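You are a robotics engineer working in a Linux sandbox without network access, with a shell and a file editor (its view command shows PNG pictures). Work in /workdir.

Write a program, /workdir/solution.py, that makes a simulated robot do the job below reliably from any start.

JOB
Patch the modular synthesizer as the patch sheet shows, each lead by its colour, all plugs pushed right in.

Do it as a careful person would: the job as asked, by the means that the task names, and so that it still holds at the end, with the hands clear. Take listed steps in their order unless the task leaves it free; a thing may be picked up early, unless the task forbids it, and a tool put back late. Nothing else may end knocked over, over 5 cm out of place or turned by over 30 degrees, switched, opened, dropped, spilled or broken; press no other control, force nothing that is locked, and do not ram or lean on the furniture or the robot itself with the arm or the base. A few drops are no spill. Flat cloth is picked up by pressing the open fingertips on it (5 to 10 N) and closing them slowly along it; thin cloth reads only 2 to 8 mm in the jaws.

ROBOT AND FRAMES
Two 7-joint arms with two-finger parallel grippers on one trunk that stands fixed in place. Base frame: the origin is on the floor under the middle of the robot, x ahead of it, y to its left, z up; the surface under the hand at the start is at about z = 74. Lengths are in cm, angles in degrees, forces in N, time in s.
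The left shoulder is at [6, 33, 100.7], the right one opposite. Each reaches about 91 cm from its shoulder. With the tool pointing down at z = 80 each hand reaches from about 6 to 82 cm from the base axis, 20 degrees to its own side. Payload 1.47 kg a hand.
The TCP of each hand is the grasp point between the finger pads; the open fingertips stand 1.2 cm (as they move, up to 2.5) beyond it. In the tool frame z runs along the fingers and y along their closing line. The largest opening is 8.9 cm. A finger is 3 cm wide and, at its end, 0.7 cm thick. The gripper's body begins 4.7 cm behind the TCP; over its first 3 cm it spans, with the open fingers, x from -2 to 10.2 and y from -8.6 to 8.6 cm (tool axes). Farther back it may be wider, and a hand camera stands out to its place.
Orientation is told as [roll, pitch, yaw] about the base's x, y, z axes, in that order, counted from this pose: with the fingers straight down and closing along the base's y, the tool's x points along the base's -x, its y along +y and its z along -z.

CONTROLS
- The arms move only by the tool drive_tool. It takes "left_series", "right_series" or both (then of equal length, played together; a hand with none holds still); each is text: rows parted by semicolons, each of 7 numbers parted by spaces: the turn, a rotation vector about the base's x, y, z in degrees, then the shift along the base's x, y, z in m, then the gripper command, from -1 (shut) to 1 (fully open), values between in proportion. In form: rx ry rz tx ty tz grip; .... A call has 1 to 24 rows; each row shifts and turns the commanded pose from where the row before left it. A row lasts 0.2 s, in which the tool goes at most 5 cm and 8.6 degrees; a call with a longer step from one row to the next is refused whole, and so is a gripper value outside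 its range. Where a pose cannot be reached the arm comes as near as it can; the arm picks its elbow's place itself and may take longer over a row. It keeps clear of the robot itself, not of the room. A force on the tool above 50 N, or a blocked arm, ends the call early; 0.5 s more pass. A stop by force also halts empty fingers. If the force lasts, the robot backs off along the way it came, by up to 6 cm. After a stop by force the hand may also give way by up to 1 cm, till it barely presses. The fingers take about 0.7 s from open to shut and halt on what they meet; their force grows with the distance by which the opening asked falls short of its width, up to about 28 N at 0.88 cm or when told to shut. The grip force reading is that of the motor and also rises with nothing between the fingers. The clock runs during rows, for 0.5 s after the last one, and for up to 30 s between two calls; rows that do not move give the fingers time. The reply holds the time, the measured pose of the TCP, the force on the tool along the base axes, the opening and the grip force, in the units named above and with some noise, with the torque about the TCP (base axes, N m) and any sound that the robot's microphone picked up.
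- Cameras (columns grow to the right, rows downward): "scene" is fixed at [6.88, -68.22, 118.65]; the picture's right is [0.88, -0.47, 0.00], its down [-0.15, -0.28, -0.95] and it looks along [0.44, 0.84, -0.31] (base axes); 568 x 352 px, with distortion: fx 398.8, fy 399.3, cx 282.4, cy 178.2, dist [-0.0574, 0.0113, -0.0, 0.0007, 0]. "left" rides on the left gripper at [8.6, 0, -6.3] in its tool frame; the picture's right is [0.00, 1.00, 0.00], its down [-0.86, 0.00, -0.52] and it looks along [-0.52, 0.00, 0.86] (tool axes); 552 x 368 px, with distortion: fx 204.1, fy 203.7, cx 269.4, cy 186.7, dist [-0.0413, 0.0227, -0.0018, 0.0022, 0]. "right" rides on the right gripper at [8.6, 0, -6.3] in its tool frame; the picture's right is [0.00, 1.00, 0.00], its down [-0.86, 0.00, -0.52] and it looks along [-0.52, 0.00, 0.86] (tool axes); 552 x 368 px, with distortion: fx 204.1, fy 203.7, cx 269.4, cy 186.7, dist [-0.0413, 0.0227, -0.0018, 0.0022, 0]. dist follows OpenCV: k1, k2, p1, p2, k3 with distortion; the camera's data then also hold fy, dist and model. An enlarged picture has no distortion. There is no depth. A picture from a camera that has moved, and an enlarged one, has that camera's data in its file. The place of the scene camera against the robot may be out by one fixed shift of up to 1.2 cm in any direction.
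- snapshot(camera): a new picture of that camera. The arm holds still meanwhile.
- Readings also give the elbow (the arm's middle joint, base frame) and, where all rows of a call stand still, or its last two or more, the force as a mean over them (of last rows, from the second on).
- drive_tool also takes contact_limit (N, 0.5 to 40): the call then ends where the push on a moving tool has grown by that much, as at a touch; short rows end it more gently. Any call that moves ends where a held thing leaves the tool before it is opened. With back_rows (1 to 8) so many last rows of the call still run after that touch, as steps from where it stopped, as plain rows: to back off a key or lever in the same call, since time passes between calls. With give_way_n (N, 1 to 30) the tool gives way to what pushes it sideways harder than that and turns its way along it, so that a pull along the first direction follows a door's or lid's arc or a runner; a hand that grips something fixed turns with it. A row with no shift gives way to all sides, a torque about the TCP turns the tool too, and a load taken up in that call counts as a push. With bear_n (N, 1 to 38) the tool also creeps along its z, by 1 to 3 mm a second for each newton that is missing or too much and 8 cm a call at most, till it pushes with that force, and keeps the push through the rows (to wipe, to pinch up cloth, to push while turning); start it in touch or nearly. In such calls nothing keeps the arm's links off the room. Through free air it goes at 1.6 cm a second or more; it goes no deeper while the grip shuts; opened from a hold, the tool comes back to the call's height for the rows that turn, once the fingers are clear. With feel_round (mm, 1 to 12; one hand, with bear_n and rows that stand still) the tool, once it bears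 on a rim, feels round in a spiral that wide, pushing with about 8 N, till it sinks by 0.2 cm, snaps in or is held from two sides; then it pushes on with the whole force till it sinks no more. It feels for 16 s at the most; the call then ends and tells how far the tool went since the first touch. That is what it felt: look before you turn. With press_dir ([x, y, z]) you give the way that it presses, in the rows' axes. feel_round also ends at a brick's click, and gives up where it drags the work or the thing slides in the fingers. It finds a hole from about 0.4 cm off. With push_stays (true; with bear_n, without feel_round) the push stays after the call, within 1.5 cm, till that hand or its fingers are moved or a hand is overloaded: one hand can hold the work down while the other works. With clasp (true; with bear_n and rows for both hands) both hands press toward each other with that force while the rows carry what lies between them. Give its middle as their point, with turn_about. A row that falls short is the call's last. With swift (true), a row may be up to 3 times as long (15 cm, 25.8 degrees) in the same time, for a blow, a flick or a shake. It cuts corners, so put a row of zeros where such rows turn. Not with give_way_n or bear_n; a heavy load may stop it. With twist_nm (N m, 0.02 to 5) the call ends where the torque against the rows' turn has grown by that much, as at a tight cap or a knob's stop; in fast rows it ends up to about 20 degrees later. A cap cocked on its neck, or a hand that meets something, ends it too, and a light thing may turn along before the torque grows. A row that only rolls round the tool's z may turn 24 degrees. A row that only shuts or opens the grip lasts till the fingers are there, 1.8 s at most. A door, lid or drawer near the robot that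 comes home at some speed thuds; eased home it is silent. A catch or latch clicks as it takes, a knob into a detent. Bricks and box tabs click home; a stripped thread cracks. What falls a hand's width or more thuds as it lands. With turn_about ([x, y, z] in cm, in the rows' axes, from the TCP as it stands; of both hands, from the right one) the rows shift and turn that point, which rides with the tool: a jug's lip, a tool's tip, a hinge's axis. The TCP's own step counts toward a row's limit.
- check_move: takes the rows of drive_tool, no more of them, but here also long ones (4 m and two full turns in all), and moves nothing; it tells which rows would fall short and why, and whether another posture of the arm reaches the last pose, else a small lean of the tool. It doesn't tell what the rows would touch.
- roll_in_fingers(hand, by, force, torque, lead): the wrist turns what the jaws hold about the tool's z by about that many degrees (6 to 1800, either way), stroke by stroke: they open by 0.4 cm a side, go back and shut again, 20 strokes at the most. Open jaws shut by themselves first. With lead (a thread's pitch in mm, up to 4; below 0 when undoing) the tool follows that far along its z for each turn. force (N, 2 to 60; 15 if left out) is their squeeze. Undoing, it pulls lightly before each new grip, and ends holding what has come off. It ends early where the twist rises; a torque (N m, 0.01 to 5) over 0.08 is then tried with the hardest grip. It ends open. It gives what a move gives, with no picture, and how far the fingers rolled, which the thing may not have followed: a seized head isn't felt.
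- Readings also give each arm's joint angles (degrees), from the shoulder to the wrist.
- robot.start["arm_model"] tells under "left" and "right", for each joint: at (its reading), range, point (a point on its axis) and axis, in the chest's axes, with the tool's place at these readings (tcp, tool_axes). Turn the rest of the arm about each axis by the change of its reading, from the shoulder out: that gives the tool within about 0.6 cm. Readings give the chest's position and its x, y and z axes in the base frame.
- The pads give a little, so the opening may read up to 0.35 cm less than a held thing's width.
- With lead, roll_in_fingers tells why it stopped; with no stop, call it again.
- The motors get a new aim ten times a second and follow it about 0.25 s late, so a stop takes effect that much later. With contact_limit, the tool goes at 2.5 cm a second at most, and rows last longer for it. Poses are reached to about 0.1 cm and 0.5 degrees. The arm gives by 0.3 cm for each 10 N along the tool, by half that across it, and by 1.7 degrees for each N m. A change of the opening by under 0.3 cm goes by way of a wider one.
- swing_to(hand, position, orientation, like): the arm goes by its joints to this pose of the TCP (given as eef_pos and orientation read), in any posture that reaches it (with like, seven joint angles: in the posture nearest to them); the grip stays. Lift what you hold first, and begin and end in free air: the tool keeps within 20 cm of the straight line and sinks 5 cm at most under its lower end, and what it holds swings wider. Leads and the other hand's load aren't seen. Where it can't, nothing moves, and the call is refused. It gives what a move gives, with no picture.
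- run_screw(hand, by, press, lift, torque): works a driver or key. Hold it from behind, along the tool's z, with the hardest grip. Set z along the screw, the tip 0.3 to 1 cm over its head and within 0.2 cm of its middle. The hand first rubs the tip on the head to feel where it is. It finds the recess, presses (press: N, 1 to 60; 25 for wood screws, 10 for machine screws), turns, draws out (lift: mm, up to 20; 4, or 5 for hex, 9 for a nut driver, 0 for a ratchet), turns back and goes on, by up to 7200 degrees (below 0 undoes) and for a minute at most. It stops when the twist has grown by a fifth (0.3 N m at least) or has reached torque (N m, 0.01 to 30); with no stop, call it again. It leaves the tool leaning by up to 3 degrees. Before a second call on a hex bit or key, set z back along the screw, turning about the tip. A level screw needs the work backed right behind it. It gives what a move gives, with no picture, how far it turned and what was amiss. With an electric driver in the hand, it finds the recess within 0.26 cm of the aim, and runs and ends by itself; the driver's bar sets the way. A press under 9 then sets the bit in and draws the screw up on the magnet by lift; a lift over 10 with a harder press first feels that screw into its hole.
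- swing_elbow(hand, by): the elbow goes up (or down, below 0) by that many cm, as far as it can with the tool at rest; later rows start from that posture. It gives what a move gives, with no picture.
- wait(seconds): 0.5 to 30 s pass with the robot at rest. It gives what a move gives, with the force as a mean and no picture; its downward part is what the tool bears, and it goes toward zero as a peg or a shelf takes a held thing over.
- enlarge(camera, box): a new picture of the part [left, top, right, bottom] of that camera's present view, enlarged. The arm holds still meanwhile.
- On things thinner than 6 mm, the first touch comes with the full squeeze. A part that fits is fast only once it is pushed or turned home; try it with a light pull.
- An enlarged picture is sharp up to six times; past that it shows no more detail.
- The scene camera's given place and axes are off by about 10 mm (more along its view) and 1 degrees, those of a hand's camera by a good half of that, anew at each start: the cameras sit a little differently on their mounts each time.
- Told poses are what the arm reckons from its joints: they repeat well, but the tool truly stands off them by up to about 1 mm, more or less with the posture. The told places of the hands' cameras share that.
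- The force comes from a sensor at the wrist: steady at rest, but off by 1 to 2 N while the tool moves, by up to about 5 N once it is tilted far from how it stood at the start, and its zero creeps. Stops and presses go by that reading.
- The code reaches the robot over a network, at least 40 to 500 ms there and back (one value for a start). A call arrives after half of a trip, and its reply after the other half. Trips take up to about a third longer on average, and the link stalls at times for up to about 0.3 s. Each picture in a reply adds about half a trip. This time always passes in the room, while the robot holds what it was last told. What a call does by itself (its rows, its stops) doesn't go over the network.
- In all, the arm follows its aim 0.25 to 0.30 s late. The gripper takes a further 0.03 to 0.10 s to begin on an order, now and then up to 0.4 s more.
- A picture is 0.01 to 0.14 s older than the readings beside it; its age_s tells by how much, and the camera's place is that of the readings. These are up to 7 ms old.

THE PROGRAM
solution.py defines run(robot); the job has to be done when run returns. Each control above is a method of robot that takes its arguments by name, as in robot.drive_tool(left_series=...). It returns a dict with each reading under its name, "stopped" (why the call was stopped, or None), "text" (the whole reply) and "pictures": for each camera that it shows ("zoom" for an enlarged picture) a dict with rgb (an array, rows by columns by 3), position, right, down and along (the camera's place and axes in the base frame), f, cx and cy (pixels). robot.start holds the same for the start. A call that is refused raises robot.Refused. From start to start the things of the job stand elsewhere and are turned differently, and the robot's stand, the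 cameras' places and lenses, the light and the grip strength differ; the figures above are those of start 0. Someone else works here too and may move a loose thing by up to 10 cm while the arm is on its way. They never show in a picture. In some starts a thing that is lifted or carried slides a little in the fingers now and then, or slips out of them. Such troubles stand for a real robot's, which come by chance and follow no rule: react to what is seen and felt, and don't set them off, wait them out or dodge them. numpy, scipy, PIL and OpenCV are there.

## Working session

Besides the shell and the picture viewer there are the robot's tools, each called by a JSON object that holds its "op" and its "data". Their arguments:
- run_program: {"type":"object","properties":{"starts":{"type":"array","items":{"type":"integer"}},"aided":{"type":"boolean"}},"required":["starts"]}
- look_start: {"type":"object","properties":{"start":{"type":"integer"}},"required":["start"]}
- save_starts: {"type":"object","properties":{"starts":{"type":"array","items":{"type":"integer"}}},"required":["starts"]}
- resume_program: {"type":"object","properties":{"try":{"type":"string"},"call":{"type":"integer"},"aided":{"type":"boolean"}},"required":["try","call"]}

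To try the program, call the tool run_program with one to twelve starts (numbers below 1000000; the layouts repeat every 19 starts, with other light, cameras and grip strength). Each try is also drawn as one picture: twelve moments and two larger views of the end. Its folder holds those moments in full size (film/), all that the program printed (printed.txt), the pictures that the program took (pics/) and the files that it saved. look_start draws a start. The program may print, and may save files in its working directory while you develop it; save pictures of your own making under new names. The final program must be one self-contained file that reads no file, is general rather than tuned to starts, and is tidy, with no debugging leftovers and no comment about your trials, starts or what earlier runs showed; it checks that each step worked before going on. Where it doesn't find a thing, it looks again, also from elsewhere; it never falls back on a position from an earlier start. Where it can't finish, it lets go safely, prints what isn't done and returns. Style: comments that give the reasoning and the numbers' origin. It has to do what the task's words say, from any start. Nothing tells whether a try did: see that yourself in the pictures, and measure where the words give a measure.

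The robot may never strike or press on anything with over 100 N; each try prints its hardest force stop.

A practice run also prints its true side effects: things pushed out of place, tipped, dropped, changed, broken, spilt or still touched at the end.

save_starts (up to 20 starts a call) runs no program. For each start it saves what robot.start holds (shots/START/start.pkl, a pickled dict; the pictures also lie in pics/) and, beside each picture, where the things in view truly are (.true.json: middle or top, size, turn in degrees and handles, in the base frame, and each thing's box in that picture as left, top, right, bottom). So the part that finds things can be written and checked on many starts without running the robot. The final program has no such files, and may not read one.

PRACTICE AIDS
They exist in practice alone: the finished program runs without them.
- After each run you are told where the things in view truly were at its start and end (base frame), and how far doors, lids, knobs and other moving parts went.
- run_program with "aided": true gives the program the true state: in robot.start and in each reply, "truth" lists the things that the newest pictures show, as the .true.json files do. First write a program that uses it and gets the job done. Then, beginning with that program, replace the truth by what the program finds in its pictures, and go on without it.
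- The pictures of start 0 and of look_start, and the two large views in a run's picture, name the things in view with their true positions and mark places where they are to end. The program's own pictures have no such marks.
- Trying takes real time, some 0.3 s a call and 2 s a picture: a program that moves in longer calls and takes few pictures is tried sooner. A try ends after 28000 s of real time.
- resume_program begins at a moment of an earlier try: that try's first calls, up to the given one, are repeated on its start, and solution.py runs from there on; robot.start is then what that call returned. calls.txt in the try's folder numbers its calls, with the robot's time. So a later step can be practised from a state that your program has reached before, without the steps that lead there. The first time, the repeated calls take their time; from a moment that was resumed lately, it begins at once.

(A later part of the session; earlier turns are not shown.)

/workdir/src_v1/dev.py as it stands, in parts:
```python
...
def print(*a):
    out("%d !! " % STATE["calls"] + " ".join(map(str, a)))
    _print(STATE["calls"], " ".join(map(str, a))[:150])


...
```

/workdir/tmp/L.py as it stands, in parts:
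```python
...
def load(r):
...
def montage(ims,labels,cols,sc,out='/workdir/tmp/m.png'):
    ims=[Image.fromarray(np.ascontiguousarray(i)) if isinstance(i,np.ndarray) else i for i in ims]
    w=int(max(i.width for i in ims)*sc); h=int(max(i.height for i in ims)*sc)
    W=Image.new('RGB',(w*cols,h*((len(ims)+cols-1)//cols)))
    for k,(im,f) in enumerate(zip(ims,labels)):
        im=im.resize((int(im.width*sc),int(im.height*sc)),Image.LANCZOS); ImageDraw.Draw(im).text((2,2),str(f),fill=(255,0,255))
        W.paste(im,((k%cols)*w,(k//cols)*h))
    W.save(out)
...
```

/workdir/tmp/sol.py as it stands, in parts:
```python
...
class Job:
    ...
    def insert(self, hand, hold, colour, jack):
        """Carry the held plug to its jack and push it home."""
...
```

{"op": "run_program", "data": {"starts": [2,6,11,1], "aided": true}}

```text
start 2: the program ran to its end; ended at 608 s after 468 calls; force stops 0; side effects: none; picture: runs/014_start2/film.png
truly, at the start (base frame, cm): yellow synth lead middle [48.0, 30.9, 74.3]; yellow mini plug middle [56.5, 29.1, 74.5], turned -118.0 degrees; yellow mini plug middle [55.6, 24.6, 74.5], turned -118.0 degrees; red synth lead middle [36.4, -1.9, 74.2]; red mini plug middle [45.2, 2.3, 74.5], turned -77.0 degrees; red mini plug middle [45.0, -2.3, 74.5], turned -77.0 degrees; blue synth lead middle [44.2, -11.2, 74.3]; blue mini plug middle [52.5, -9.0, 74.5], turned -90.0 degrees; blue mini plug middle [53.7, -13.4, 74.5], turned -90.0 degrees; green synth lead middle [40.8, -22.5, 74.3]; green mini plug middle [50.5, -24.1, 74.5], turned -112.0 degrees; green mini plug middle [47.7, -27.7, 74.5], turned -111.0 degrees; amplifier offset knob middle [62.9, -16.7, 85.9], turned to 25.0 degrees (shut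 -140.0, open 140.0); amplifier gain knob middle [63.0, -12.5, 85.9], turned to -40.0 degrees (shut -140.0, open 140.0); oscillator tune knob middle [63.7, 7.9, 85.9], turned to 25.0 degrees (shut -140.0, open 140.0); filter frequency knob middle [63.5, 2.5, 85.9], turned to -40.0 degrees (shut -140.0, open 140.0)
truly, at the end (base frame, cm): yellow synth lead middle [53.8, 6.9, 81.8]; yellow mini plug middle [60.6, 0.5, 80.6], turned -88.0 degrees; yellow mini plug middle [61.0, 12.5, 80.6], turned -92.0 degrees; red synth lead middle [52.1, 5.5, 82.5]; red mini plug middle [60.8, 6.5, 80.6], turned -93.0 degrees; red mini plug middle [60.7, 3.5, 80.6], turned -117.0 degrees; blue synth lead middle [51.9, -5.9, 81.6]; blue mini plug middle [60.5, -2.5, 80.6], turned -93.0 degrees; blue mini plug middle [60.2, -11.5, 80.6], turned -108.0 degrees; green synth lead middle [52.6, -9.7, 82.2]; green mini plug middle [60.0, -14.5, 80.6], turned -86.0 degrees; green mini plug middle [60.2, -8.5, 80.6], turned -107.0 degrees
truly, parts that move: amplifier offset knob turns from -140 (shut) to 140 (open) degrees: 25 at the start, 25 to 25 on the way, 25 at the end; amplifier gain knob turns from -140 (shut) to 140 (open) degrees: -40 at the start, -40 to -40 on the way, -40 at the end; oscillator tune knob turns from -140 (shut) to 140 (open) degrees: 25 at the start, 25 to 25 on the way, 25 at the end; filter frequency knob turns from -140 (shut) to 140 (open) degrees: -40 at the start, -40 to -40 on the way, -40 at the end; lfo rate knob turns from -140 (shut) to 140 (open) degrees: -40 at the start, -40 to -40 on the way, -40 at the end; envelope decay knob turns from -140 (shut) to 140 (open) degrees: 70 at the start, 70 to 70 on the way, 70 at the end; filter resonance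 knob turns from -140 (shut) to 140 (open) degrees: 25 at the start, 25 to 25 on the way, 25 at the end
39 yellow: stopped in row 8 (left hand): the held thing left the tool; the commanded pose is now the measured one
59 yellow: stopped in row 8 (left hand): the held thing left the tool; the commanded pose is now the measured one
151 yellow: stopped in row 8 (left hand): the held thing left the tool; the commanded pose is now the measured one
465 in: 8 worst 0.10

start 6: the program ran to its end; ended at 477 s after 389 calls; force stops 0; side effects: none; picture: runs/014_start6/film.png
truly, at the start (base frame, cm): yellow synth lead middle [44.8, 39.6, 74.3]; yellow mini plug middle [53.1, 37.0, 74.5], turned -123.0 degrees; yellow mini plug middle [51.7, 32.6, 74.5], turned -123.0 degrees; red synth lead middle [36.3, 18.4, 74.3]; red mini plug middle [46.0, 16.8, 74.5], turned -112.0 degrees; red mini plug middle [43.2, 13.2, 74.5], turned -112.0 degrees; blue synth lead middle [35.0, -16.3, 74.3]; blue mini plug middle [43.3, -13.9, 74.5], turned -90.0 degrees; blue mini plug middle [44.5, -18.3, 74.5], turned -90.0 degrees; green synth lead middle [46.6, -25.8, 74.3]; green mini plug middle [56.3, -26.8, 74.5], turned -108.0 degrees; green mini plug middle [53.8, -30.6, 74.5], turned -108.0 degrees; amplifier gain knob middle [55.4, -13.4, 85.9], turned to -40.0 degrees (shut -140.0, open 140.0); amplifier offset knob middle [55.3, -17.6, 85.9], turned to 25.0 degrees (shut -140.0, open 140.0); envelope decay knob middle [55.4, -8.0, 85.9], turned to 70.0 degrees (shut -140.0, open 140.0); lfo rate knob middle [55.7, 13.0, 85.9], turned to -40.0 degrees (shut -140.0, open 140.0)
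truly, at the end (base frame, cm): yellow synth lead middle [49.6, 3.1, 79.1]; yellow mini plug middle [52.7, -0.5, 80.6], turned -76.0 degrees; yellow mini plug middle [52.8, 11.5, 80.6], turned -89.0 degrees; red synth lead middle [44.6, 2.9, 81.6]; red mini plug middle [52.7, 2.5, 80.6], turned -67.0 degrees; red mini plug middle [52.7, 5.5, 80.6], turned -89.0 degrees; blue synth lead middle [45.3, -5.9, 80.1]; blue mini plug middle [52.6, -3.5, 80.6], turned -90.0 degrees; blue mini plug middle [52.5, -12.5, 80.6], turned -108.0 degrees; green synth lead middle [47.0, -9.6, 79.4]; green mini plug middle [52.5, -9.5, 80.6], turned -95.0 degrees; green mini plug middle [52.4, -15.5, 80.6], turned -96.0 degrees; amplifier offset knob middle [55.3, -17.6, 85.9], turned to 25.0 degrees (shut -140.0, open 140.0); amplifier gain knob middle [55.4, -13.4, 85.9], turned to -40.0 degrees (shut -140.0, open 140.0); lfo rate knob middle [55.7, 13.0, 85.9], turned to -40.0 degrees (shut -140.0, open 140.0); envelope decay knob middle [55.5, -8.0, 85.9], turned to 70.0 degrees (shut -140.0, open 140.0)
truly, parts that move: amplifier gain knob turns from -140 (shut) to 140 (open) degrees: -40 at the start, -40 to -40 on the way, -40 at the end; amplifier offset knob turns from -140 (shut) to 140 (open) degrees: 25 at the start, 25 to 25 on the way, 25 at the end; envelope decay knob turns from -140 (shut) to 140 (open) degrees: 70 at the start, 70 to 70 on the way, 70 at the end; lfo rate knob turns from -140 (shut) to 140 (open) degrees: -40 at the start, -40 to -40 on the way, -40 at the end; filter resonance knob turns from -140 (shut) to 140 (open) degrees: 25 at the start, 25 to 25 on the way, 25 at the end; filter frequency knob turns from -140 (shut) to 140 (open) degrees: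 -40 at the start, -40 to -40 on the way, -40 at the end; oscillator tune knob turns from -140 (shut) to 140 (open) degrees: 25 at the start, 25 to 25 on the way, 25 at the end
387 in: 8 worst 0.14

start 11: the program ran to its end; ended at 745 s after 469 calls; force stops 0; side effects: none; picture: runs/014_start11/film.png
truly, at the start (base frame, cm): yellow synth lead middle [47.7, 20.3, 74.3]; yellow mini plug middle [53.8, 26.4, 74.5], turned -61.0 degrees; yellow mini plug middle [57.0, 23.1, 74.5], turned -61.0 degrees; red synth lead middle [39.4, 9.9, 74.3]; red mini plug middle [48.8, 7.2, 74.5], turned -119.0 degrees; red mini plug middle [45.7, 3.9, 74.5], turned -119.0 degrees; blue synth lead middle [41.0, -11.3, 74.3]; blue mini plug middle [49.6, -10.9, 74.5], turned -103.0 degrees; blue mini plug middle [49.8, -15.5, 74.5], turned -103.0 degrees; green synth lead middle [52.0, -26.9, 74.3]; green mini plug middle [61.7, -27.0, 74.5], turned -103.0 degrees; green mini plug middle [59.6, -31.0, 74.5], turned -103.0 degrees; amplifier offset knob middle [58.4, -16.3, 85.9], turned to 25.0 degrees (shut -140.0, open 140.0); amplifier gain knob middle [59.0, -12.2, 85.9], turned to -40.0 degrees (shut -140.0, open 140.0); envelope decay knob middle [59.9, -6.8, 85.9], turned to 70.0 degrees (shut -140.0, open 140.0); oscillator tune knob middle [62.1, 8.0, 85.9], turned to 25.0 degrees (shut -140.0, open 140.0)
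truly, at the end (base frame, cm): yellow synth lead middle [47.2, 5.3, 76.8]; yellow mini plug middle [49.3, -5.3, 74.5], turned -141.0 degrees; yellow mini plug middle [55.5, 11.8, 80.6], turned -101.0 degrees; red synth lead middle [46.2, 6.5, 78.1]; red mini plug middle [55.4, 5.8, 80.6], turned -96.0 degrees; red mini plug middle [48.5, 14.9, 74.5], turned -3.0 degrees; blue synth lead middle [46.1, -0.4, 79.5]; blue mini plug middle [48.5, -6.9, 74.8], turned -150.0 degrees; blue mini plug middle [55.2, -3.2, 80.6], turned -92.0 degrees; green synth lead middle [47.3, -10.6, 81.6]; green mini plug middle [54.9, -15.2, 80.6], turned -41.0 degrees; green mini plug middle [55.0, -9.2, 80.6], turned -85.0 degrees; amplifier offset knob middle [57.8, -17.4, 85.9], turned to 25.0 degrees (shut -140.0, open 140.0); amplifier gain knob middle [57.9, -13.2, 85.9], turned to -40.0 degrees (shut -140.0, open 140.0); lfo rate knob middle [58.5, 13.2, 85.9], turned to -40.0 degrees (shut -140.0, open 140.0)
truly, parts that move: amplifier offset knob turns from -140 (shut) to 140 (open) degrees: 25 at the start, 25 to 25 on the way, 25 at the end; amplifier gain knob turns from -140 (shut) to 140 (open) degrees: -40 at the start, -40 to -40 on the way, -40 at the end; envelope decay knob turns from -140 (shut) to 140 (open) degrees: 70 at the start, 70 to 70 on the way, 70 at the end; oscillator tune knob turns from -140 (shut) to 140 (open) degrees: 25 at the start, 25 to 25 on the way, 25 at the end; lfo rate knob turns from -140 (shut) to 140 (open) degrees: -40 at the start, -40 to -40 on the way, -40 at the end; filter resonance knob turns from -140 (shut) to 140 (open) degrees: 25 at the start, 25 to 25 on the way, 25 at the end; filter frequency knob turns from -140 (shut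) to 140 (open) degrees: -40 at the start, -40 to -40 on the way, -40 at the end
218 red: the red plug does not find its jack
237 red: the fingers did not close on the red plug alone
251 red: the fingers did not close on the red plug alone
257 red: the red plug lies where no hand can take it
260 red: the red plug lies where no hand can take it
263 red: the red plug lies where no hand can take it
266 red: the red plug lies where no hand can take it
310 blue: the blue plug lies where no hand can take it
321 blue: the fingers came down on something
335 blue: the fingers came down on something
341 blue: the blue plug lies where no hand can take it
352 blue: the fingers came down on something
366 blue: the fingers came down on something
380 blue: the fingers came down on something
467 in: 5 worst 0.14

start 1: the program ran to its end; ended at 482 s after 357 calls; force stops 0; side effects: none; picture: runs/014_start1/film.png
truly, at the start (base frame, cm): yellow synth lead middle [40.0, 33.5, 74.4]; yellow mini plug middle [46.2, 39.5, 74.5], turned -62.0 degrees; yellow mini plug middle [49.4, 36.2, 74.5], turned -61.0 degrees; red synth lead middle [37.9, 30.6, 74.3]; red mini plug middle [46.5, 26.0, 74.6], turned -128.0 degrees; red mini plug middle [43.5, 24.1, 74.5], turned -126.0 degrees; blue synth lead middle [33.2, -9.3, 74.3]; blue mini plug middle [41.8, -8.1, 74.5], turned -97.0 degrees; blue mini plug middle [42.4, -12.6, 74.5], turned -97.0 degrees; green synth lead middle [27.1, -17.4, 74.3]; green mini plug middle [36.9, -16.9, 74.5], turned -100.0 degrees; green mini plug middle [35.0, -21.1, 74.5], turned -100.0 degrees; amplifier gain knob middle [53.4, -10.7, 85.9], turned to -40.0 degrees (shut -140.0, open 140.0); amplifier offset knob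 middle [53.8, -14.9, 85.9], turned to 25.0 degrees (shut -140.0, open 140.0); envelope decay knob middle [53.0, -5.4, 85.9], turned to 70.0 degrees (shut -140.0, open 140.0); filter resonance knob middle [52.6, 0.0, 85.9], turned to 25.0 degrees (shut -140.0, open 140.0)
truly, at the end (base frame, cm): yellow synth lead middle [43.4, 6.6, 79.3]; yellow mini plug middle [49.5, 1.9, 80.6], turned -73.0 degrees; yellow mini plug middle [48.6, 13.8, 80.6], turned -81.0 degrees; red synth lead middle [42.6, 10.5, 75.2]; red mini plug middle [40.5, 19.7, 74.6], turned -160.0 degrees; red mini plug middle [42.7, 18.4, 74.5], turned 170.0 degrees; blue synth lead middle [41.6, -5.5, 81.8]; blue mini plug middle [49.8, -1.1, 80.6], turned -85.0 degrees; blue mini plug middle [50.5, -10.1, 80.6], turned -105.0 degrees; green synth lead middle [41.8, -10.7, 82.2]; green mini plug middle [50.2, -7.1, 80.6], turned -86.0 degrees; green mini plug middle [50.7, -13.1, 80.6], turned -101.0 degrees; lfo rate knob middle [51.4, 15.6, 85.9], turned to -40.0 degrees (shut -140.0, open 140.0); amplifier offset knob middle [53.8, -14.9, 85.9], turned to 25.0 degrees (shut -140.0, open 140.0); oscillator tune knob middle [51.8, 9.6, 85.9], turned to 25.0 degrees (shut -140.0, open 140.0); microphone clip middle [41.5, -38.0, 76.6], turned -90.0 degrees
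truly, parts that move: amplifier gain knob turns from -140 (shut) to 140 (open) degrees: -40 at the start, -40 to -40 on the way, -40 at the end; amplifier offset knob turns from -140 (shut) to 140 (open) degrees: 25 at the start, 25 to 25 on the way, 25 at the end; envelope decay knob turns from -140 (shut) to 140 (open) degrees: 70 at the start, 70 to 70 on the way, 70 at the end; filter resonance knob turns from -140 (shut) to 140 (open) degrees: 25 at the start, 25 to 25 on the way, 25 at the end; lfo rate knob turns from -140 (shut) to 140 (open) degrees: -40 at the start, -40 to -40 on the way, -40 at the end; oscillator tune knob turns from -140 (shut) to 140 (open) degrees: 25 at the start, 25 to 25 on the way, 25 at the end; filter frequency knob turns from -140 (shut) to 140 (open) degrees: -40 at the start, -40 to -40 on the way, -40 at the end
116 red: the fingers came down on something
127 red: the fingers came down on something
136 red: the fingers came down on something
145 red: the fingers came down on something
154 red: the fingers came down on something
165 red: the fingers did not close on the red plug alone
175 red: the fingers came down on something
184 red: the fingers came down on something
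355 in: 6 worst 0.14
```

```bash
cd /workdir && cat > tmp/lg.sh <<'E'
#!/bin/bash
# lg.sh run_start from to
awk -v a=${2:-0} -v b=${3:-99999} '$1+0>=a && $1+0<=b' /workdir/runs/$1/log.txt | grep -v -E "${4:- travel | swung |stand-off|heard: snap}" | sed -E 's/ (views?|colour|seated|q|rough|expected)=(\[[^]]*\]|\{[^}]*\}|\([^)]*\)|[a-z0-9_]*)//g; s/ +/ /g; s/trace=([^ ]+ )*(([^ ]+ ){5})snapped/trace=..\2snapped/' | cut -c1-${W:-230}
E
chmod +x tmp/lg.sh; tmp/lg.sh 014_start11 0 260
```

```text
3 t0 sheet score=0.74 patch={'yellow': [1, 5], 'red': [3, 4], 'blue': [6, 9], 'green': [8, 10]}
24 t41 calibrated side=left n=4 mount=[ 0.14 0.34 -0.15 0.48 0. -0.3 ] origin=[58.94 -0.56 80.11] yaw=-8.71 wall=48.94
29 t48 survey plugs=[(53.59 26.31 74.53 y28.5 d0.0 s0.91) (56.74 23.04 74.53 y28.4 d0.0 s0.88)] TRUE [53.63 26.3 74.5 ] y29 d0 [56.83 23. 74.5 ] y29 d0
29 t48 choice side=left jack=1 plug=(56.74 23.04 74.53 y28.4 d0.0 s0.88) merit=8.88
36 t61 fit plug=(56.78 23.05 74.52 y29.0 d0.7 s0.81) TRUE [53.63 26.3 74.5 ] y29 d0 [56.83 23. 74.5 ] y29 d0
40 t69 grasp touched=True sunk=-0.01 flat=True opening=1.11 off=[-0.03 -0.02 0.01]
43 t75 in hand plug=(57.43 16.45 86.31 y-8.4 d23.6 s0.69) d=[0.05 0.04 0.02] opening=1.11 TRUE [53.09 26.13 74.9 ] y58 d17 [57.4 16.43 86.2 ] y-8 d23
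57 t92 press trace=..0.84:-0,1,5 1.01:-1,1,8 1.29:-1,0,7 1.45:-1,1,10 1.47:-1,1,16 snapped=True rest=[ 1.69 -2.39 0.2 ]
64 t100 press trace=0.85:0,0,0 0.85:-1,1,6 0.86:-1,2,13 0.94:-2,1,19 snapped=True rest=[ 0.08 -0.75 2.42]
68 t106 survey plugs=[(53.22 25.71 74.53 y51.9 d0.0 s0.93)] TRUE [53.28 25.74 74.5 ] y52 d0 [59.71 12.95 80.6 ] y-15 d23
68 t106 choice side=left jack=5 plug=(53.22 25.71 74.53 y51.9 d0.0 s0.93) merit=-2.60
72 t112 fit plug=(53.28 25.81 74.47 y52.3 d0.4 s0.82) TRUE [53.28 25.74 74.5 ] y52 d0 [59.71 12.95 80.6 ] y-15 d23
76 t120 grasp touched=True sunk=-0.03 flat=True opening=1.07 off=[-0. -0.04 0.03]
79 t127 in hand plug=(55.11 1.64 86.28 y-9.2 d23.3 s0.72) d=[0.02 0.04 0.08] opening=1.07 TRUE [55. 1.58 86.3 ] y5 d24 [59.71 12.95 80.6 ] y-15 d23
94 t144 press trace=..1.01:-0,1,7 1.26:-0,1,7 1.48:-1,1,7 1.57:-2,1,11 1.62:-3,1,16 snapped=True rest=[ 0.92 -0.73 2.62]
101 t152 press trace=1.10:0,0,0 1.10:-1,1,6 1.11:-3,2,12 1.13:-3,2,17 snapped=True rest=[ 0.53 -0.6 2.08]
105 t158 survey plugs=[(48.55 7.29 74.53 y-28.2 d0.0 s0.91) (45.36 4.03 74.53 y-28.7 d0.0 s0.91)] TRUE [48.63 7.3 74.5 ] y-29 d0 [45.53 4. 74.5 ] y-29 d0
105 t158 choice side=right jack=3 plug=(48.55 7.29 74.53 y-28.2 d0.0 s0.91) merit=5.75
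115 t175 calibrated side=right n=4 mount=[-0.33 -0.5 -0.59 -0.05 -0.24 0.28] origin=[58.91 -0.48 80.11] yaw=-8.62 wall=48.94
119 t181 fit plug=(48.51 7.38 74.54 y-28.5 d0.9 s0.83) TRUE [48.63 7.3 74.5 ] y-29 d0 [45.53 4. 74.5 ] y-29 d0
123 t189 grasp touched=True sunk=-0.01 flat=True opening=1.07 off=[-0.02 -0.01 -0. ]
126 t194 in hand plug=(55.64 4.64 86.24 y-8.3 d23.9 s0.73) d=[0.1 0.05 0.05] opening=1.07 TRUE [55.7 4.43 86.1 ] y-9 d24 [46.12 2.98 75.9 ] y-66 d45
141 t212 press trace=..0.93:1,1,6 1.03:2,1,10 1.35:1,0,7 1.41:1,1,11 1.43:4,1,15 snapped=True rest=[-0.91 -0.26 5.02]
149 t222 press trace=..1.07:0,0,0 1.10:3,0,7 1.10:4,1,10 1.10:5,1,13 1.16:6,1,18 snapped=True rest=[-0.01 -0.69 6.23]
156 t235 survey plugs=[(51.75 1.32 74.53 y-50.9 d0.0 s0.84)] TRUE [58.81 7.04 80.6 ] y-13 d23 [51.98 1.26 74.7 ] y-53 d6
156 t235 choice side=right jack=4 plug=(51.75 1.32 74.53 y-50.9 d0.0 s0.84) merit=-0.57
162 t246 fit plug=(51.82 1.37 74.63 y-47.9 d5.9 s0.71) TRUE [58.81 7.04 80.6 ] y-13 d23 [51.98 1.26 74.7 ] y-53 d6
166 t254 grasp touched=False sunk=-0.05 flat=False opening=1.07 off=[-0.04 0.04 0.06]
169 t259 in hand plug=(55.29 4.88 86.56 y-10.4 d18.7 s0.65) d=[-0.08 -0.1 0.46] opening=1.07 TRUE [58.81 7.04 80.6 ] y-13 d23 [55.43 4.81 86.3 ] y-33 d23
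177 t269 press trace=..-0.54:0,0,0 -0.29:0,0,0 -0.03:0,0,1 -0.02:1,0,5 0.00:2,1,9 snapped=False rest=[0.81 0.28 4.53]
180 t273 in hand plug=(55.51 4.61 86.34 y-9.8 d21.6 s0.44) d=[ 0.06 -0.04 0.13] opening=1.07 TRUE [58.81 7.04 80.6 ] y-13 d24 [55.54 4.52 86. ] y-36 d28
189 t284 press trace=..-0.27:-0,0,0 -0.04:0,0,0 0.07:1,1,4 0.09:2,0,7 0.11:2,1,10 snapped=False rest=[-0.19 0.08 4.5 ]
196 t294 press trace=..-0.46:0,0,0 -0.23:-0,-0,0 0.03:0,-0,0 0.10:0,0,3 0.13:1,2,8 snapped=False rest=[-0.52 0.34 3.67]
203 t303 press trace=..-0.44:0,0,0 -0.21:0,-0,0 0.04:-0,0,0 0.10:1,1,3 0.12:2,2,7 snapped=False rest=[0.76 0.96 3.74]
210 t314 press trace=..-0.42:0,0,0 -0.17:-0,-0,1 0.05:0,-0,1 0.12:1,-0,4 0.13:2,1,8 snapped=False rest=[ 1.05 -0.44 5.17]
217 t324 press trace=..-0.48:0,0,0 -0.25:0,-0,0 -0.07:0,-0,-0 0.10:1,-0,2 0.12:2,1,7 snapped=False rest=[0.59 0.51 3.78]
218 !! red: the red plug does not find its jack
 223 ['heard: pop, thud']
224 t339 panel moved origin=[56.19 -1.61 80.08] yaw=-1.30
224 t339 survey plugs=[(47.03 12.82 74.53 y83.8 d0.0 s0.99)] TRUE [55.2 5.82 80.6 ] y-6 d24 [47.19 13.2 74.6 ] y-87 d2
224 t339 choice side=left jack=4 plug=(47.03 12.82 74.53 y83.8 d0.0 s0.99) merit=-1.25
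233 t353 fit plug=(47.09 12.73 74.57 y83.8 d1.4 s0.74) TRUE [55.2 5.82 80.6 ] y-6 d24 [47.19 13.2 74.6 ] y-87 d2
237 t361 grasp touched=True sunk=-0.03 flat=True opening=0.33 off=[ 0.07 -0.11 0.23]
237 !! red: the fingers did not close on the red plug alone
241 t368 survey plugs=[(48.10 15.13 74.53 y87.9 d0.0 s0.97)] TRUE [55.2 5.82 80.6 ] y-6 d24 [47.94 15.19 74.9 ] y35 d15
241 t368 re-lay side=left spot=(44.80 16.66 74.53 y28.7 d0.0 s1.00) hold=2
247 t380 fit plug=(47.79 15.56 75.71 y82.5 d16.2 s0.66) TRUE [55.2 5.82 80.6 ] y-6 d24 [47.61 15.57 74.9 ] y-20 d15
251 t389 grasp touched=False sunk=-0.00 flat=False opening=0.0 off=[ 0.07 0.08 -0.01]
251 !! red: the fingers did not close on the red plug alone
257 t400 survey plugs=[(48.40 14.69 74.53 y84.8 d0.0 s0.90)] TRUE [55.2 5.82 80.6 ] y-6 d24 [48.49 14.7 74.5 ] y86 d0
257 !! red: the red plug lies where no hand can take it
260 t404 survey plugs=[(48.39 14.70 74.53 y86.1 d0.0 s0.89)] TRUE [55.2 5.82 80.6 ] y-6 d24 [48.49 14.7 74.5 ] y86 d0
260 !! red: the red plug lies where no hand can take it
```

View /workdir/runs/014_start11/film.png

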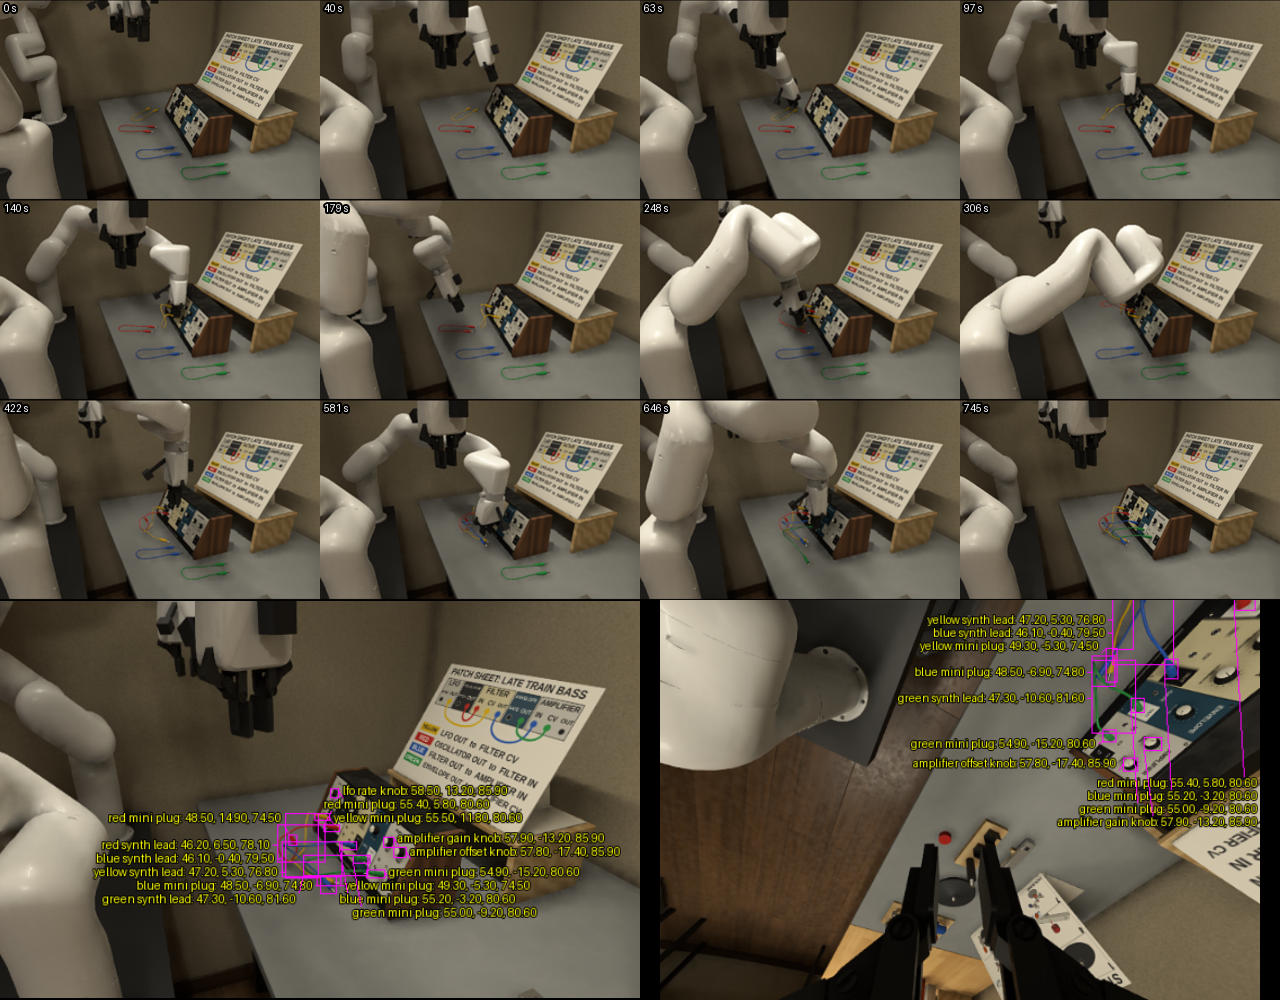

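```bash
cd /workdir && sed -n 217,226p runs/014_start11/calls.txt; grep -E "^(17[0-9]|18[0-9]|22[0-4]) " runs/014_start11/log.txt | grep -E "stand-off|travel|swung" | cut -c1-200; python3 tmp/L.py 3 0.9 14.11:156,162,169,171,180,224
```

```text
217 323.6 s drive_tool
218 325.9 s drive_tool
219 330.8 s drive_tool
220 332.9 s drive_tool
221 334.2 s drive_tool
222 335.7 s drive_tool
223 339.0 s drive_tool
224 339.4 s snapshot
225 341.8 s drive_tool
226 343.9 s swing_to
171 t262 stand-off view=171_zoom seen=B jack=4 d=[-0.04 -0.05  0.05]
182 t275 stand-off view=182_zoom seen=B jack=4 d=[-0.06 -0.05  0.06]
222 t336 travel side=right margin=3.00 direct=3.00 joints=[  4.   43.4  52.3  98.9 -56.7  67.9 -53.7]
```

View /workdir/tmp/m.png

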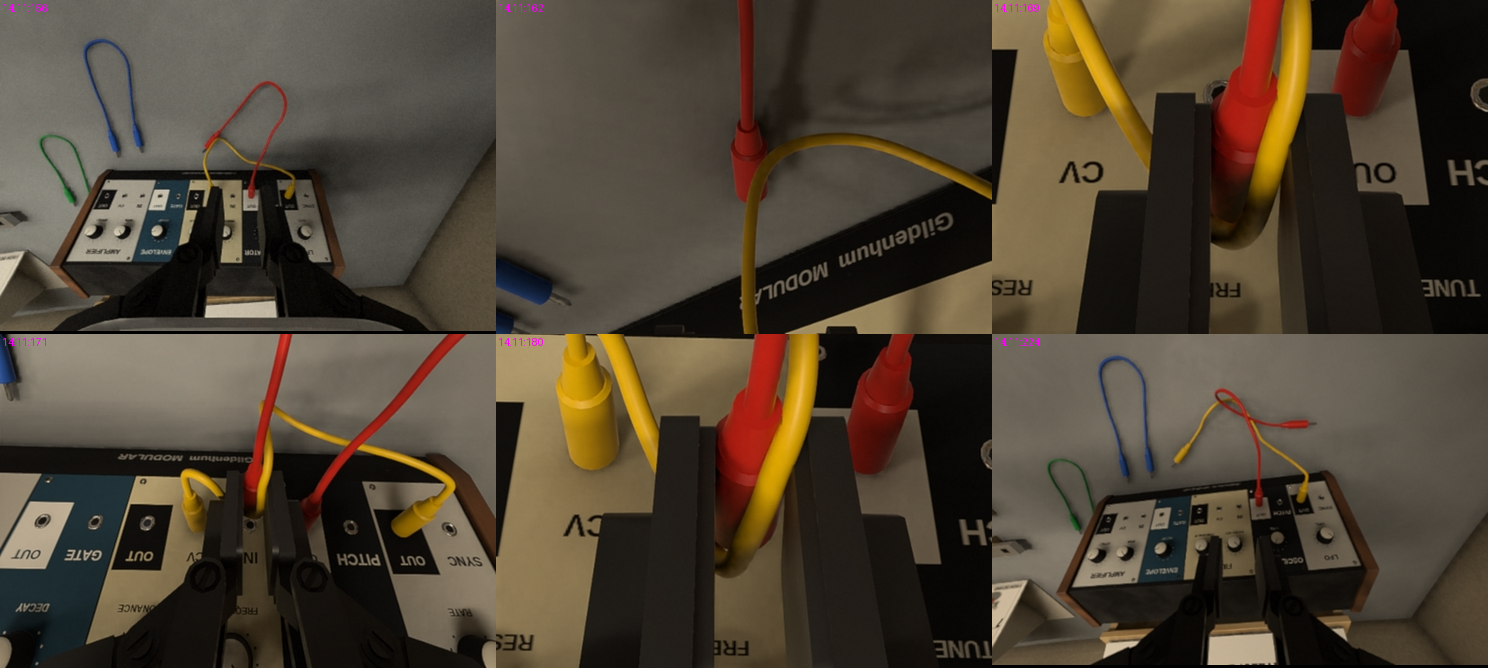

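```bash
cd /workdir && W=200 tmp/lg.sh 014_start2 25 175 " travel | swung |stand-off|heard: snap| press | choice "; echo; W=200 tmp/lg.sh 014_start1 100 170 " travel | swung |stand-off|heard: snap| press "; grep -h "survey" runs/014_start{2,6,1}/log.txt | grep -v ") (" | sed -E 's/view=[^ ]* //; s/seated.*TRUE//' | cut -c1-150
```

```text
26 t36 survey plugs=[(55.36 24.76 74.53 y-28.8 d0.0 s0.91) (56.31 29.20 74.53 y-28.4 d0.0 s0.87)] TRUE [56.32 29.19 74.5 ] y-28 d0 [55.42 24.69 74.5 ] y-28 d0
26 t36 re-lay side=left spot=(53.69 23.28 74.53 y27.9 d0.0 s1.00) hold=0
34 t49 fit plug=(55.39 24.64 74.57 y-27.9 d-0.3 s0.81) TRUE [56.32 29.19 74.5 ] y-28 d0 [55.42 24.69 74.5 ] y-28 d0
38 t56 grasp touched=True sunk=-0.02 flat=True opening=1.08 off=[-0.01 0.03 0.01]
39 !! yellow: stopped in row 8 (left hand): the held thing left the tool; the commanded pose is now the measured one
46 t67 survey plugs=[(54.42 25.24 74.53 y-27.1 d0.0 s0.87) (56.23 29.18 74.53 y-27.5 d0.0 s0.85)] TRUE [56.32 29.19 74.5 ] y-28 d0 [54.52 25.19 74.5 ] y-26 d0
46 t67 re-lay side=left spot=(53.69 23.28 74.53 y27.9 d0.0 s1.00) hold=0
54 t78 fit plug=(54.49 25.19 74.60 y-25.8 d2.4 s0.81) TRUE [56.32 29.19 74.5 ] y-28 d0 [54.52 25.19 74.5 ] y-26 d0
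58 t85 grasp touched=True sunk=-0.02 flat=True opening=1.08 off=[0.02 0.08 0.04]
59 !! yellow: stopped in row 8 (left hand): the held thing left the tool; the commanded pose is now the measured one
67 t97 survey plugs=[(54.16 24.72 74.53 y-33.0 d0.0 s0.87) (56.24 29.17 74.53 y-28.2 d0.0 s0.85)] TRUE [56.32 29.19 74.5 ] y-28 d0 [54.23 24.71 74.5 ] y-32 d0
67 t97 re-lay side=left spot=(53.69 23.28 74.53 y27.9 d0.0 s1.00) hold=0
74 t108 fit plug=(56.33 29.15 74.39 y-28.1 d-0.2 s0.81) TRUE [56.32 29.19 74.5 ] y-28 d0 [54.23 24.71 74.5 ] y-32 d0
78 t114 grasp touched=True sunk=-0.04 flat=True opening=1.08 off=[0.07 0.05 0.03]
87 t132 survey plugs=[(53.86 23.35 74.53 y22.5 d0.0 s0.69)] TRUE [53.62 23.32 75.6 ] y23 d-4 [53.76 23.26 74.5 ] y46 d0
102 t152 calibrated side=right n=4 mount=[ 0.5 0.56 -0.21 0.53 0.82 0.01] origin=[61.71 -1.02 80.11] yaw=-2.19 wall=48.73
106 t157 fit plug=(53.71 23.42 75.54 y23.4 d-3.9 s0.63) TRUE [53.62 23.32 75.6 ] y23 d-4 [53.76 23.26 74.5 ] y46 d0
110 t163 grasp touched=False sunk=0.03 flat=False opening=1.08 off=[-0.04 0.05 0.06]
113 t169 in hand plug=(57.69 0.64 86.36 y-1.9 d22.9 s0.57) d=[-0.04 0.11 0.07] opening=1.08 TRUE [57.5 0.59 86.3 ] y2 d22 [48.45 8.84 74.9 ] y-43 d18
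142 t199 survey plugs=[(49.30 8.11 74.53 y109.6 d0.0 s0.88)] TRUE [60.4 0.49 80.6 ] y3 d23 [49.18 8.2 74.7 ] y83 d8
146 t206 fit plug=(49.25 8.18 74.80 y106.9 d9.2 s0.69) TRUE [60.4 0.49 80.6 ] y3 d23 [49.18 8.2 74.7 ] y83 d8
150 t212 grasp touched=False sunk=-0.07 flat=False opening=1.08 off=[-0. -0.04 0.06]
151 !! yellow: stopped in row 8 (left hand): the held thing left the tool; the commanded pose is now the measured one
155 t221 survey plugs=[(52.95 5.25 74.53 y98.1 d0.0 s0.85)] TRUE [60.4 0.49 80.6 ] y3 d23 [52.81 5.42 74.8 ] y64 d14
155 t221 re-lay side=left spot=(53.14 5.31 74.53 y27.8 d0.0 s1.00) hold=3
159 t228 fit plug=(52.81 5.27 75.06 y92.9 d17.4 s0.83) TRUE [60.4 0.49 80.6 ] y3 d23 [52.81 5.42 74.8 ] y64 d14
163 t234 grasp touched=True sunk=-0.17 flat=False opening=1.08 off=[-0.08 -0.04 0.16]
169 t246 survey plugs=[(54.27 6.15 74.53 y83.4 d0.0 s0.85)] TRUE [60.4 0.49 80.6 ] y3 d24 [54.37 6.2 74.6 ] y81 d3
169 t246 re-lay side=left spot=(50.26 8.42 74.53 y27.8 d0.0 s1.00) hold=2
175 t256 fit plug=(54.37 6.15 74.50 y83.3 d1.9 s0.73) TRUE [60.4 0.49 80.6 ] y3 d24 [54.37 6.2 74.6 ] y81 d3

108 t138 survey plugs=[(40.34 19.50 74.53 y101.7 d0.0 s0.84) (42.16 17.85 74.53 y77.6 d0.0 s0.81)] TRUE [40.36 20. 74.6 ] y-78 d2 [42.34 18.39 74.5 ] y-103 d0
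108 t138 re-lay side=left spot=(40.36 20.73 74.53 y34.3 d0.0 s1.00) hold=2
114 t148 fit plug=(42.26 17.95 74.72 y77.3 d-2.9 s0.66) TRUE [40.36 20. 74.6 ] y-78 d2 [42.34 18.39 74.5 ] y-103 d0
116 !! red: the fingers came down on something
119 t158 survey plugs=[(40.32 19.53 74.53 y104.6 d0.0 s0.84) (42.18 17.89 74.53 y78.6 d0.0 s0.82)] TRUE [40.35 19.99 74.6 ] y-75 d2 [42.34 18.4 74.5 ] y-101 d0
119 t158 re-lay side=left spot=(40.36 20.73 74.53 y34.3 d0.0 s1.00) hold=2
125 t165 fit plug=(42.32 18.07 74.73 y78.6 d-2.3 s0.65) TRUE [40.35 19.99 74.6 ] y-75 d2 [42.34 18.4 74.5 ] y-101 d0
127 !! red: the fingers came down on something
130 t175 survey plugs=[(40.39 19.54 74.53 y106.9 d0.0 s0.85) (42.33 18.00 74.53 y79.6 d0.0 s0.82)] TRUE [40.34 19.99 74.6 ] y-74 d2 [42.43 18.6 74.5 ] y-100 d0
130 t175 re-lay side=left spot=(40.36 20.73 74.53 y34.3 d0.0 s1.00) hold=2
134 t181 fit plug=(40.49 19.50 74.57 y105.9 d1.4 s0.74) TRUE [40.34 19.99 74.6 ] y-74 d2 [42.43 18.6 74.5 ] y-100 d0
136 !! red: the fingers came down on something
139 t190 survey plugs=[(40.35 19.60 74.53 y106.6 d0.0 s0.86) (42.38 18.10 74.53 y78.7 d0.0 s0.81)] TRUE [40.34 19.99 74.6 ] y-74 d2 [42.53 18.6 74.5 ] y-100 d0
139 t190 re-lay side=left spot=(40.36 20.73 74.53 y34.3 d0.0 s1.00) hold=2
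143 t196 fit plug=(40.46 19.54 74.69 y106.4 d1.0 s0.73) TRUE [40.34 19.99 74.6 ] y-74 d2 [42.53 18.6 74.5 ] y-100 d0
145 !! red: the fingers came down on something
148 t205 survey plugs=[(40.41 19.50 74.53 y106.9 d0.0 s0.87) (42.37 18.04 74.53 y79.2 d0.0 s0.81)] TRUE [40.34 19.99 74.6 ] y-73 d2 [42.53 18.6 74.5 ] y-100 d0
148 t205 re-lay side=left spot=(40.36 20.73 74.53 y34.3 d0.0 s1.00) hold=2
152 t211 fit plug=(40.49 19.54 74.60 y106.7 d1.4 s0.73) TRUE [40.34 19.99 74.6 ] y-73 d2 [42.53 18.6 74.5 ] y-100 d0
154 !! red: the fingers came down on something
157 t220 survey plugs=[(40.39 19.54 74.53 y107.1 d0.0 s0.86) (42.39 18.09 74.53 y78.9 d0.0 s0.81)] TRUE [40.34 19.99 74.6 ] y-73 d2 [42.54 18.6 74.5 ] y-101 d0
157 t220 re-lay side=left spot=(40.36 20.73 74.53 y34.3 d0.0 s1.00) hold=2
161 t225 fit plug=(40.44 19.61 74.80 y106.8 d0.6 s0.74) TRUE [40.34 19.99 74.6 ] y-73 d2 [42.54 18.6 74.5 ] y-101 d0
165 t232 grasp touched=True sunk=-0.54 flat=False opening=0.0 off=[0.11 0.06 0.72]
165 !! red: the fingers did not close on the red plug alone
169 t239 survey plugs=[(40.50 19.55 74.53 y107.7 d0.0 s0.84) (42.44 18.11 74.53 y79.6 d0.0 s0.80)] TRUE [40.44 19.99 74.6 ] y-72 d2 [42.63 18.6 74.5 ] y-99 d0
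169 t239 re-lay side=left spot=(40.36 20.73 74.53 y34.3 d0.0 s1.00) hold=2
87 t132 survey colour=yellow plugs=[(53.86 23.35 74.53 y22.5 d0.0 s0.69)]  [53.62 23.32 75.6 ] y23 d-4 [53.76 23.26 74.5 ] y46 d0
142 t199 survey colour=yellow plugs=[(49.30 8.11 74.53 y109.6 d0.0 s0.88)]  [60.4   0.49 80.6 ] y3 d23 [49.18  8.2  74.7 ] y83 d8
155 t221 survey colour=yellow plugs=[(52.95 5.25 74.53 y98.1 d0.0 s0.85)]  [60.4   0.49 80.6 ] y3 d23 [52.81  5.42 74.8 ] y64 d14
169 t246 survey colour=yellow plugs=[(54.27 6.15 74.53 y83.4 d0.0 s0.85)]  [60.4   0.49 80.6 ] y3 d24 [54.37  6.2  74.6 ] y81 d3
187 t281 survey colour=yellow plugs=[(49.21 7.22 74.53 y97.9 d0.0 s0.86)]  [60.4   0.49 80.6 ] y3 d24 [49.22  7.3  74.6 ] y96 d5
261 t364 survey colour=red plugs=[(47.64 -1.55 74.53 y-84.4 d0.0 s0.95)]  [60.6   6.51 80.6 ] y-3 d23 [47.68 -1.6  74.5 ] y-85 d0
346 t465 survey colour=blue plugs=[(54.87 -12.00 74.53 y-50.2 d0.0 s0.92)]  [60.3  -2.49 80.6 ] y-4 d24 [ 54.88 -12.04  74.6 ] y-52 d4
421 t547 survey colour=green plugs=[(48.58 -26.76 74.53 y-77.7 d0.0 s0.99)]  [ 59.8  -14.51  80.6 ] y4 d24 [ 48.56 -26.8   74.5 ] y-78 d0
62 t76 survey colour=yellow plugs=[(42.52 27.88 74.53 y78.4 d0.0 s0.89)]  [42.56 27.9  74.5 ] y79 d1 [52.6 11.5 80.6] y0 d24
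146 t173 survey colour=red plugs=[(45.30 15.28 74.53 y58.4 d0.0 s0.94)]  [45.39 15.33 74.5 ] y58 d0 [52.5  5.5 80.6] y0 d24
236 t281 survey colour=blue plugs=[(41.10 -12.01 74.53 y-76.0 d0.0 s0.97)]  [52.4 -3.5 80.6] y0 d23 [ 41.07 -12.    74.7 ] y-82 d10
315 t374 survey colour=green plugs=[(44.30 -21.08 74.53 y-96.9 d0.0 s1.00)]  [ 44.12 -21.02  74.7 ] y-66 d11 [ 52.2  -15.48  80.6 ] y-6 d23
329 t399 survey colour=green plugs=[(44.85 -19.87 74.53 y-82.8 d0.0 s0.98)]  [ 44.74 -19.81  74.8 ] y-73 d13 [ 52.3  -15.48  80.6 ] y-6 d24
343 t422 survey colour=green plugs=[(44.59 -20.36 74.53 y-72.0 d0.0 s0.98)]  [ 44.53 -20.31  74.8 ] y-68 d14 [ 52.2  -15.48  80.6 ] y-6 d24
58 t78 survey colour=yellow plugs=[(35.10 30.61 74.53 y84.2 d0.0 s0.93)]  [35.18 30.6  74.5 ] y83 d0 [48.4  13.77 80.6 ] y8 d24
239 t339 survey colour=blue plugs=[(42.83 -11.74 74.53 y-56.5 d0.0 s0.85)]  [49.6  -1.12 80.6 ] y5 d23 [ 42.89 -11.73  74.5 ] y-56 d0
313 t426 survey colour=green plugs=[(36.67 -20.19 74.53 y-86.7 d0.0 s0.99)]  [50.   -7.11 80.6 ] y4 d23 [ 36.7 -20.1  74.7] y-89 d7
```

```bash
cd /workdir && python3 - <<'E'
import sys; sys.path.insert(0,'/workdir/tmp')
from L import *
ims=[];lab=[]
for r in('14.1','14.2','14.6'):
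    for t,c,k in load(r):
        if t=='survey' and (r!='14.1' or c<115 or c>185): ims.append(k['view'].rgb[:260,96:456]); lab.append(f"{r}:{c} {k['colour']}")
print(len(ims)); montage(ims[:28],lab,7,0.62)
E
```

```text
31
```

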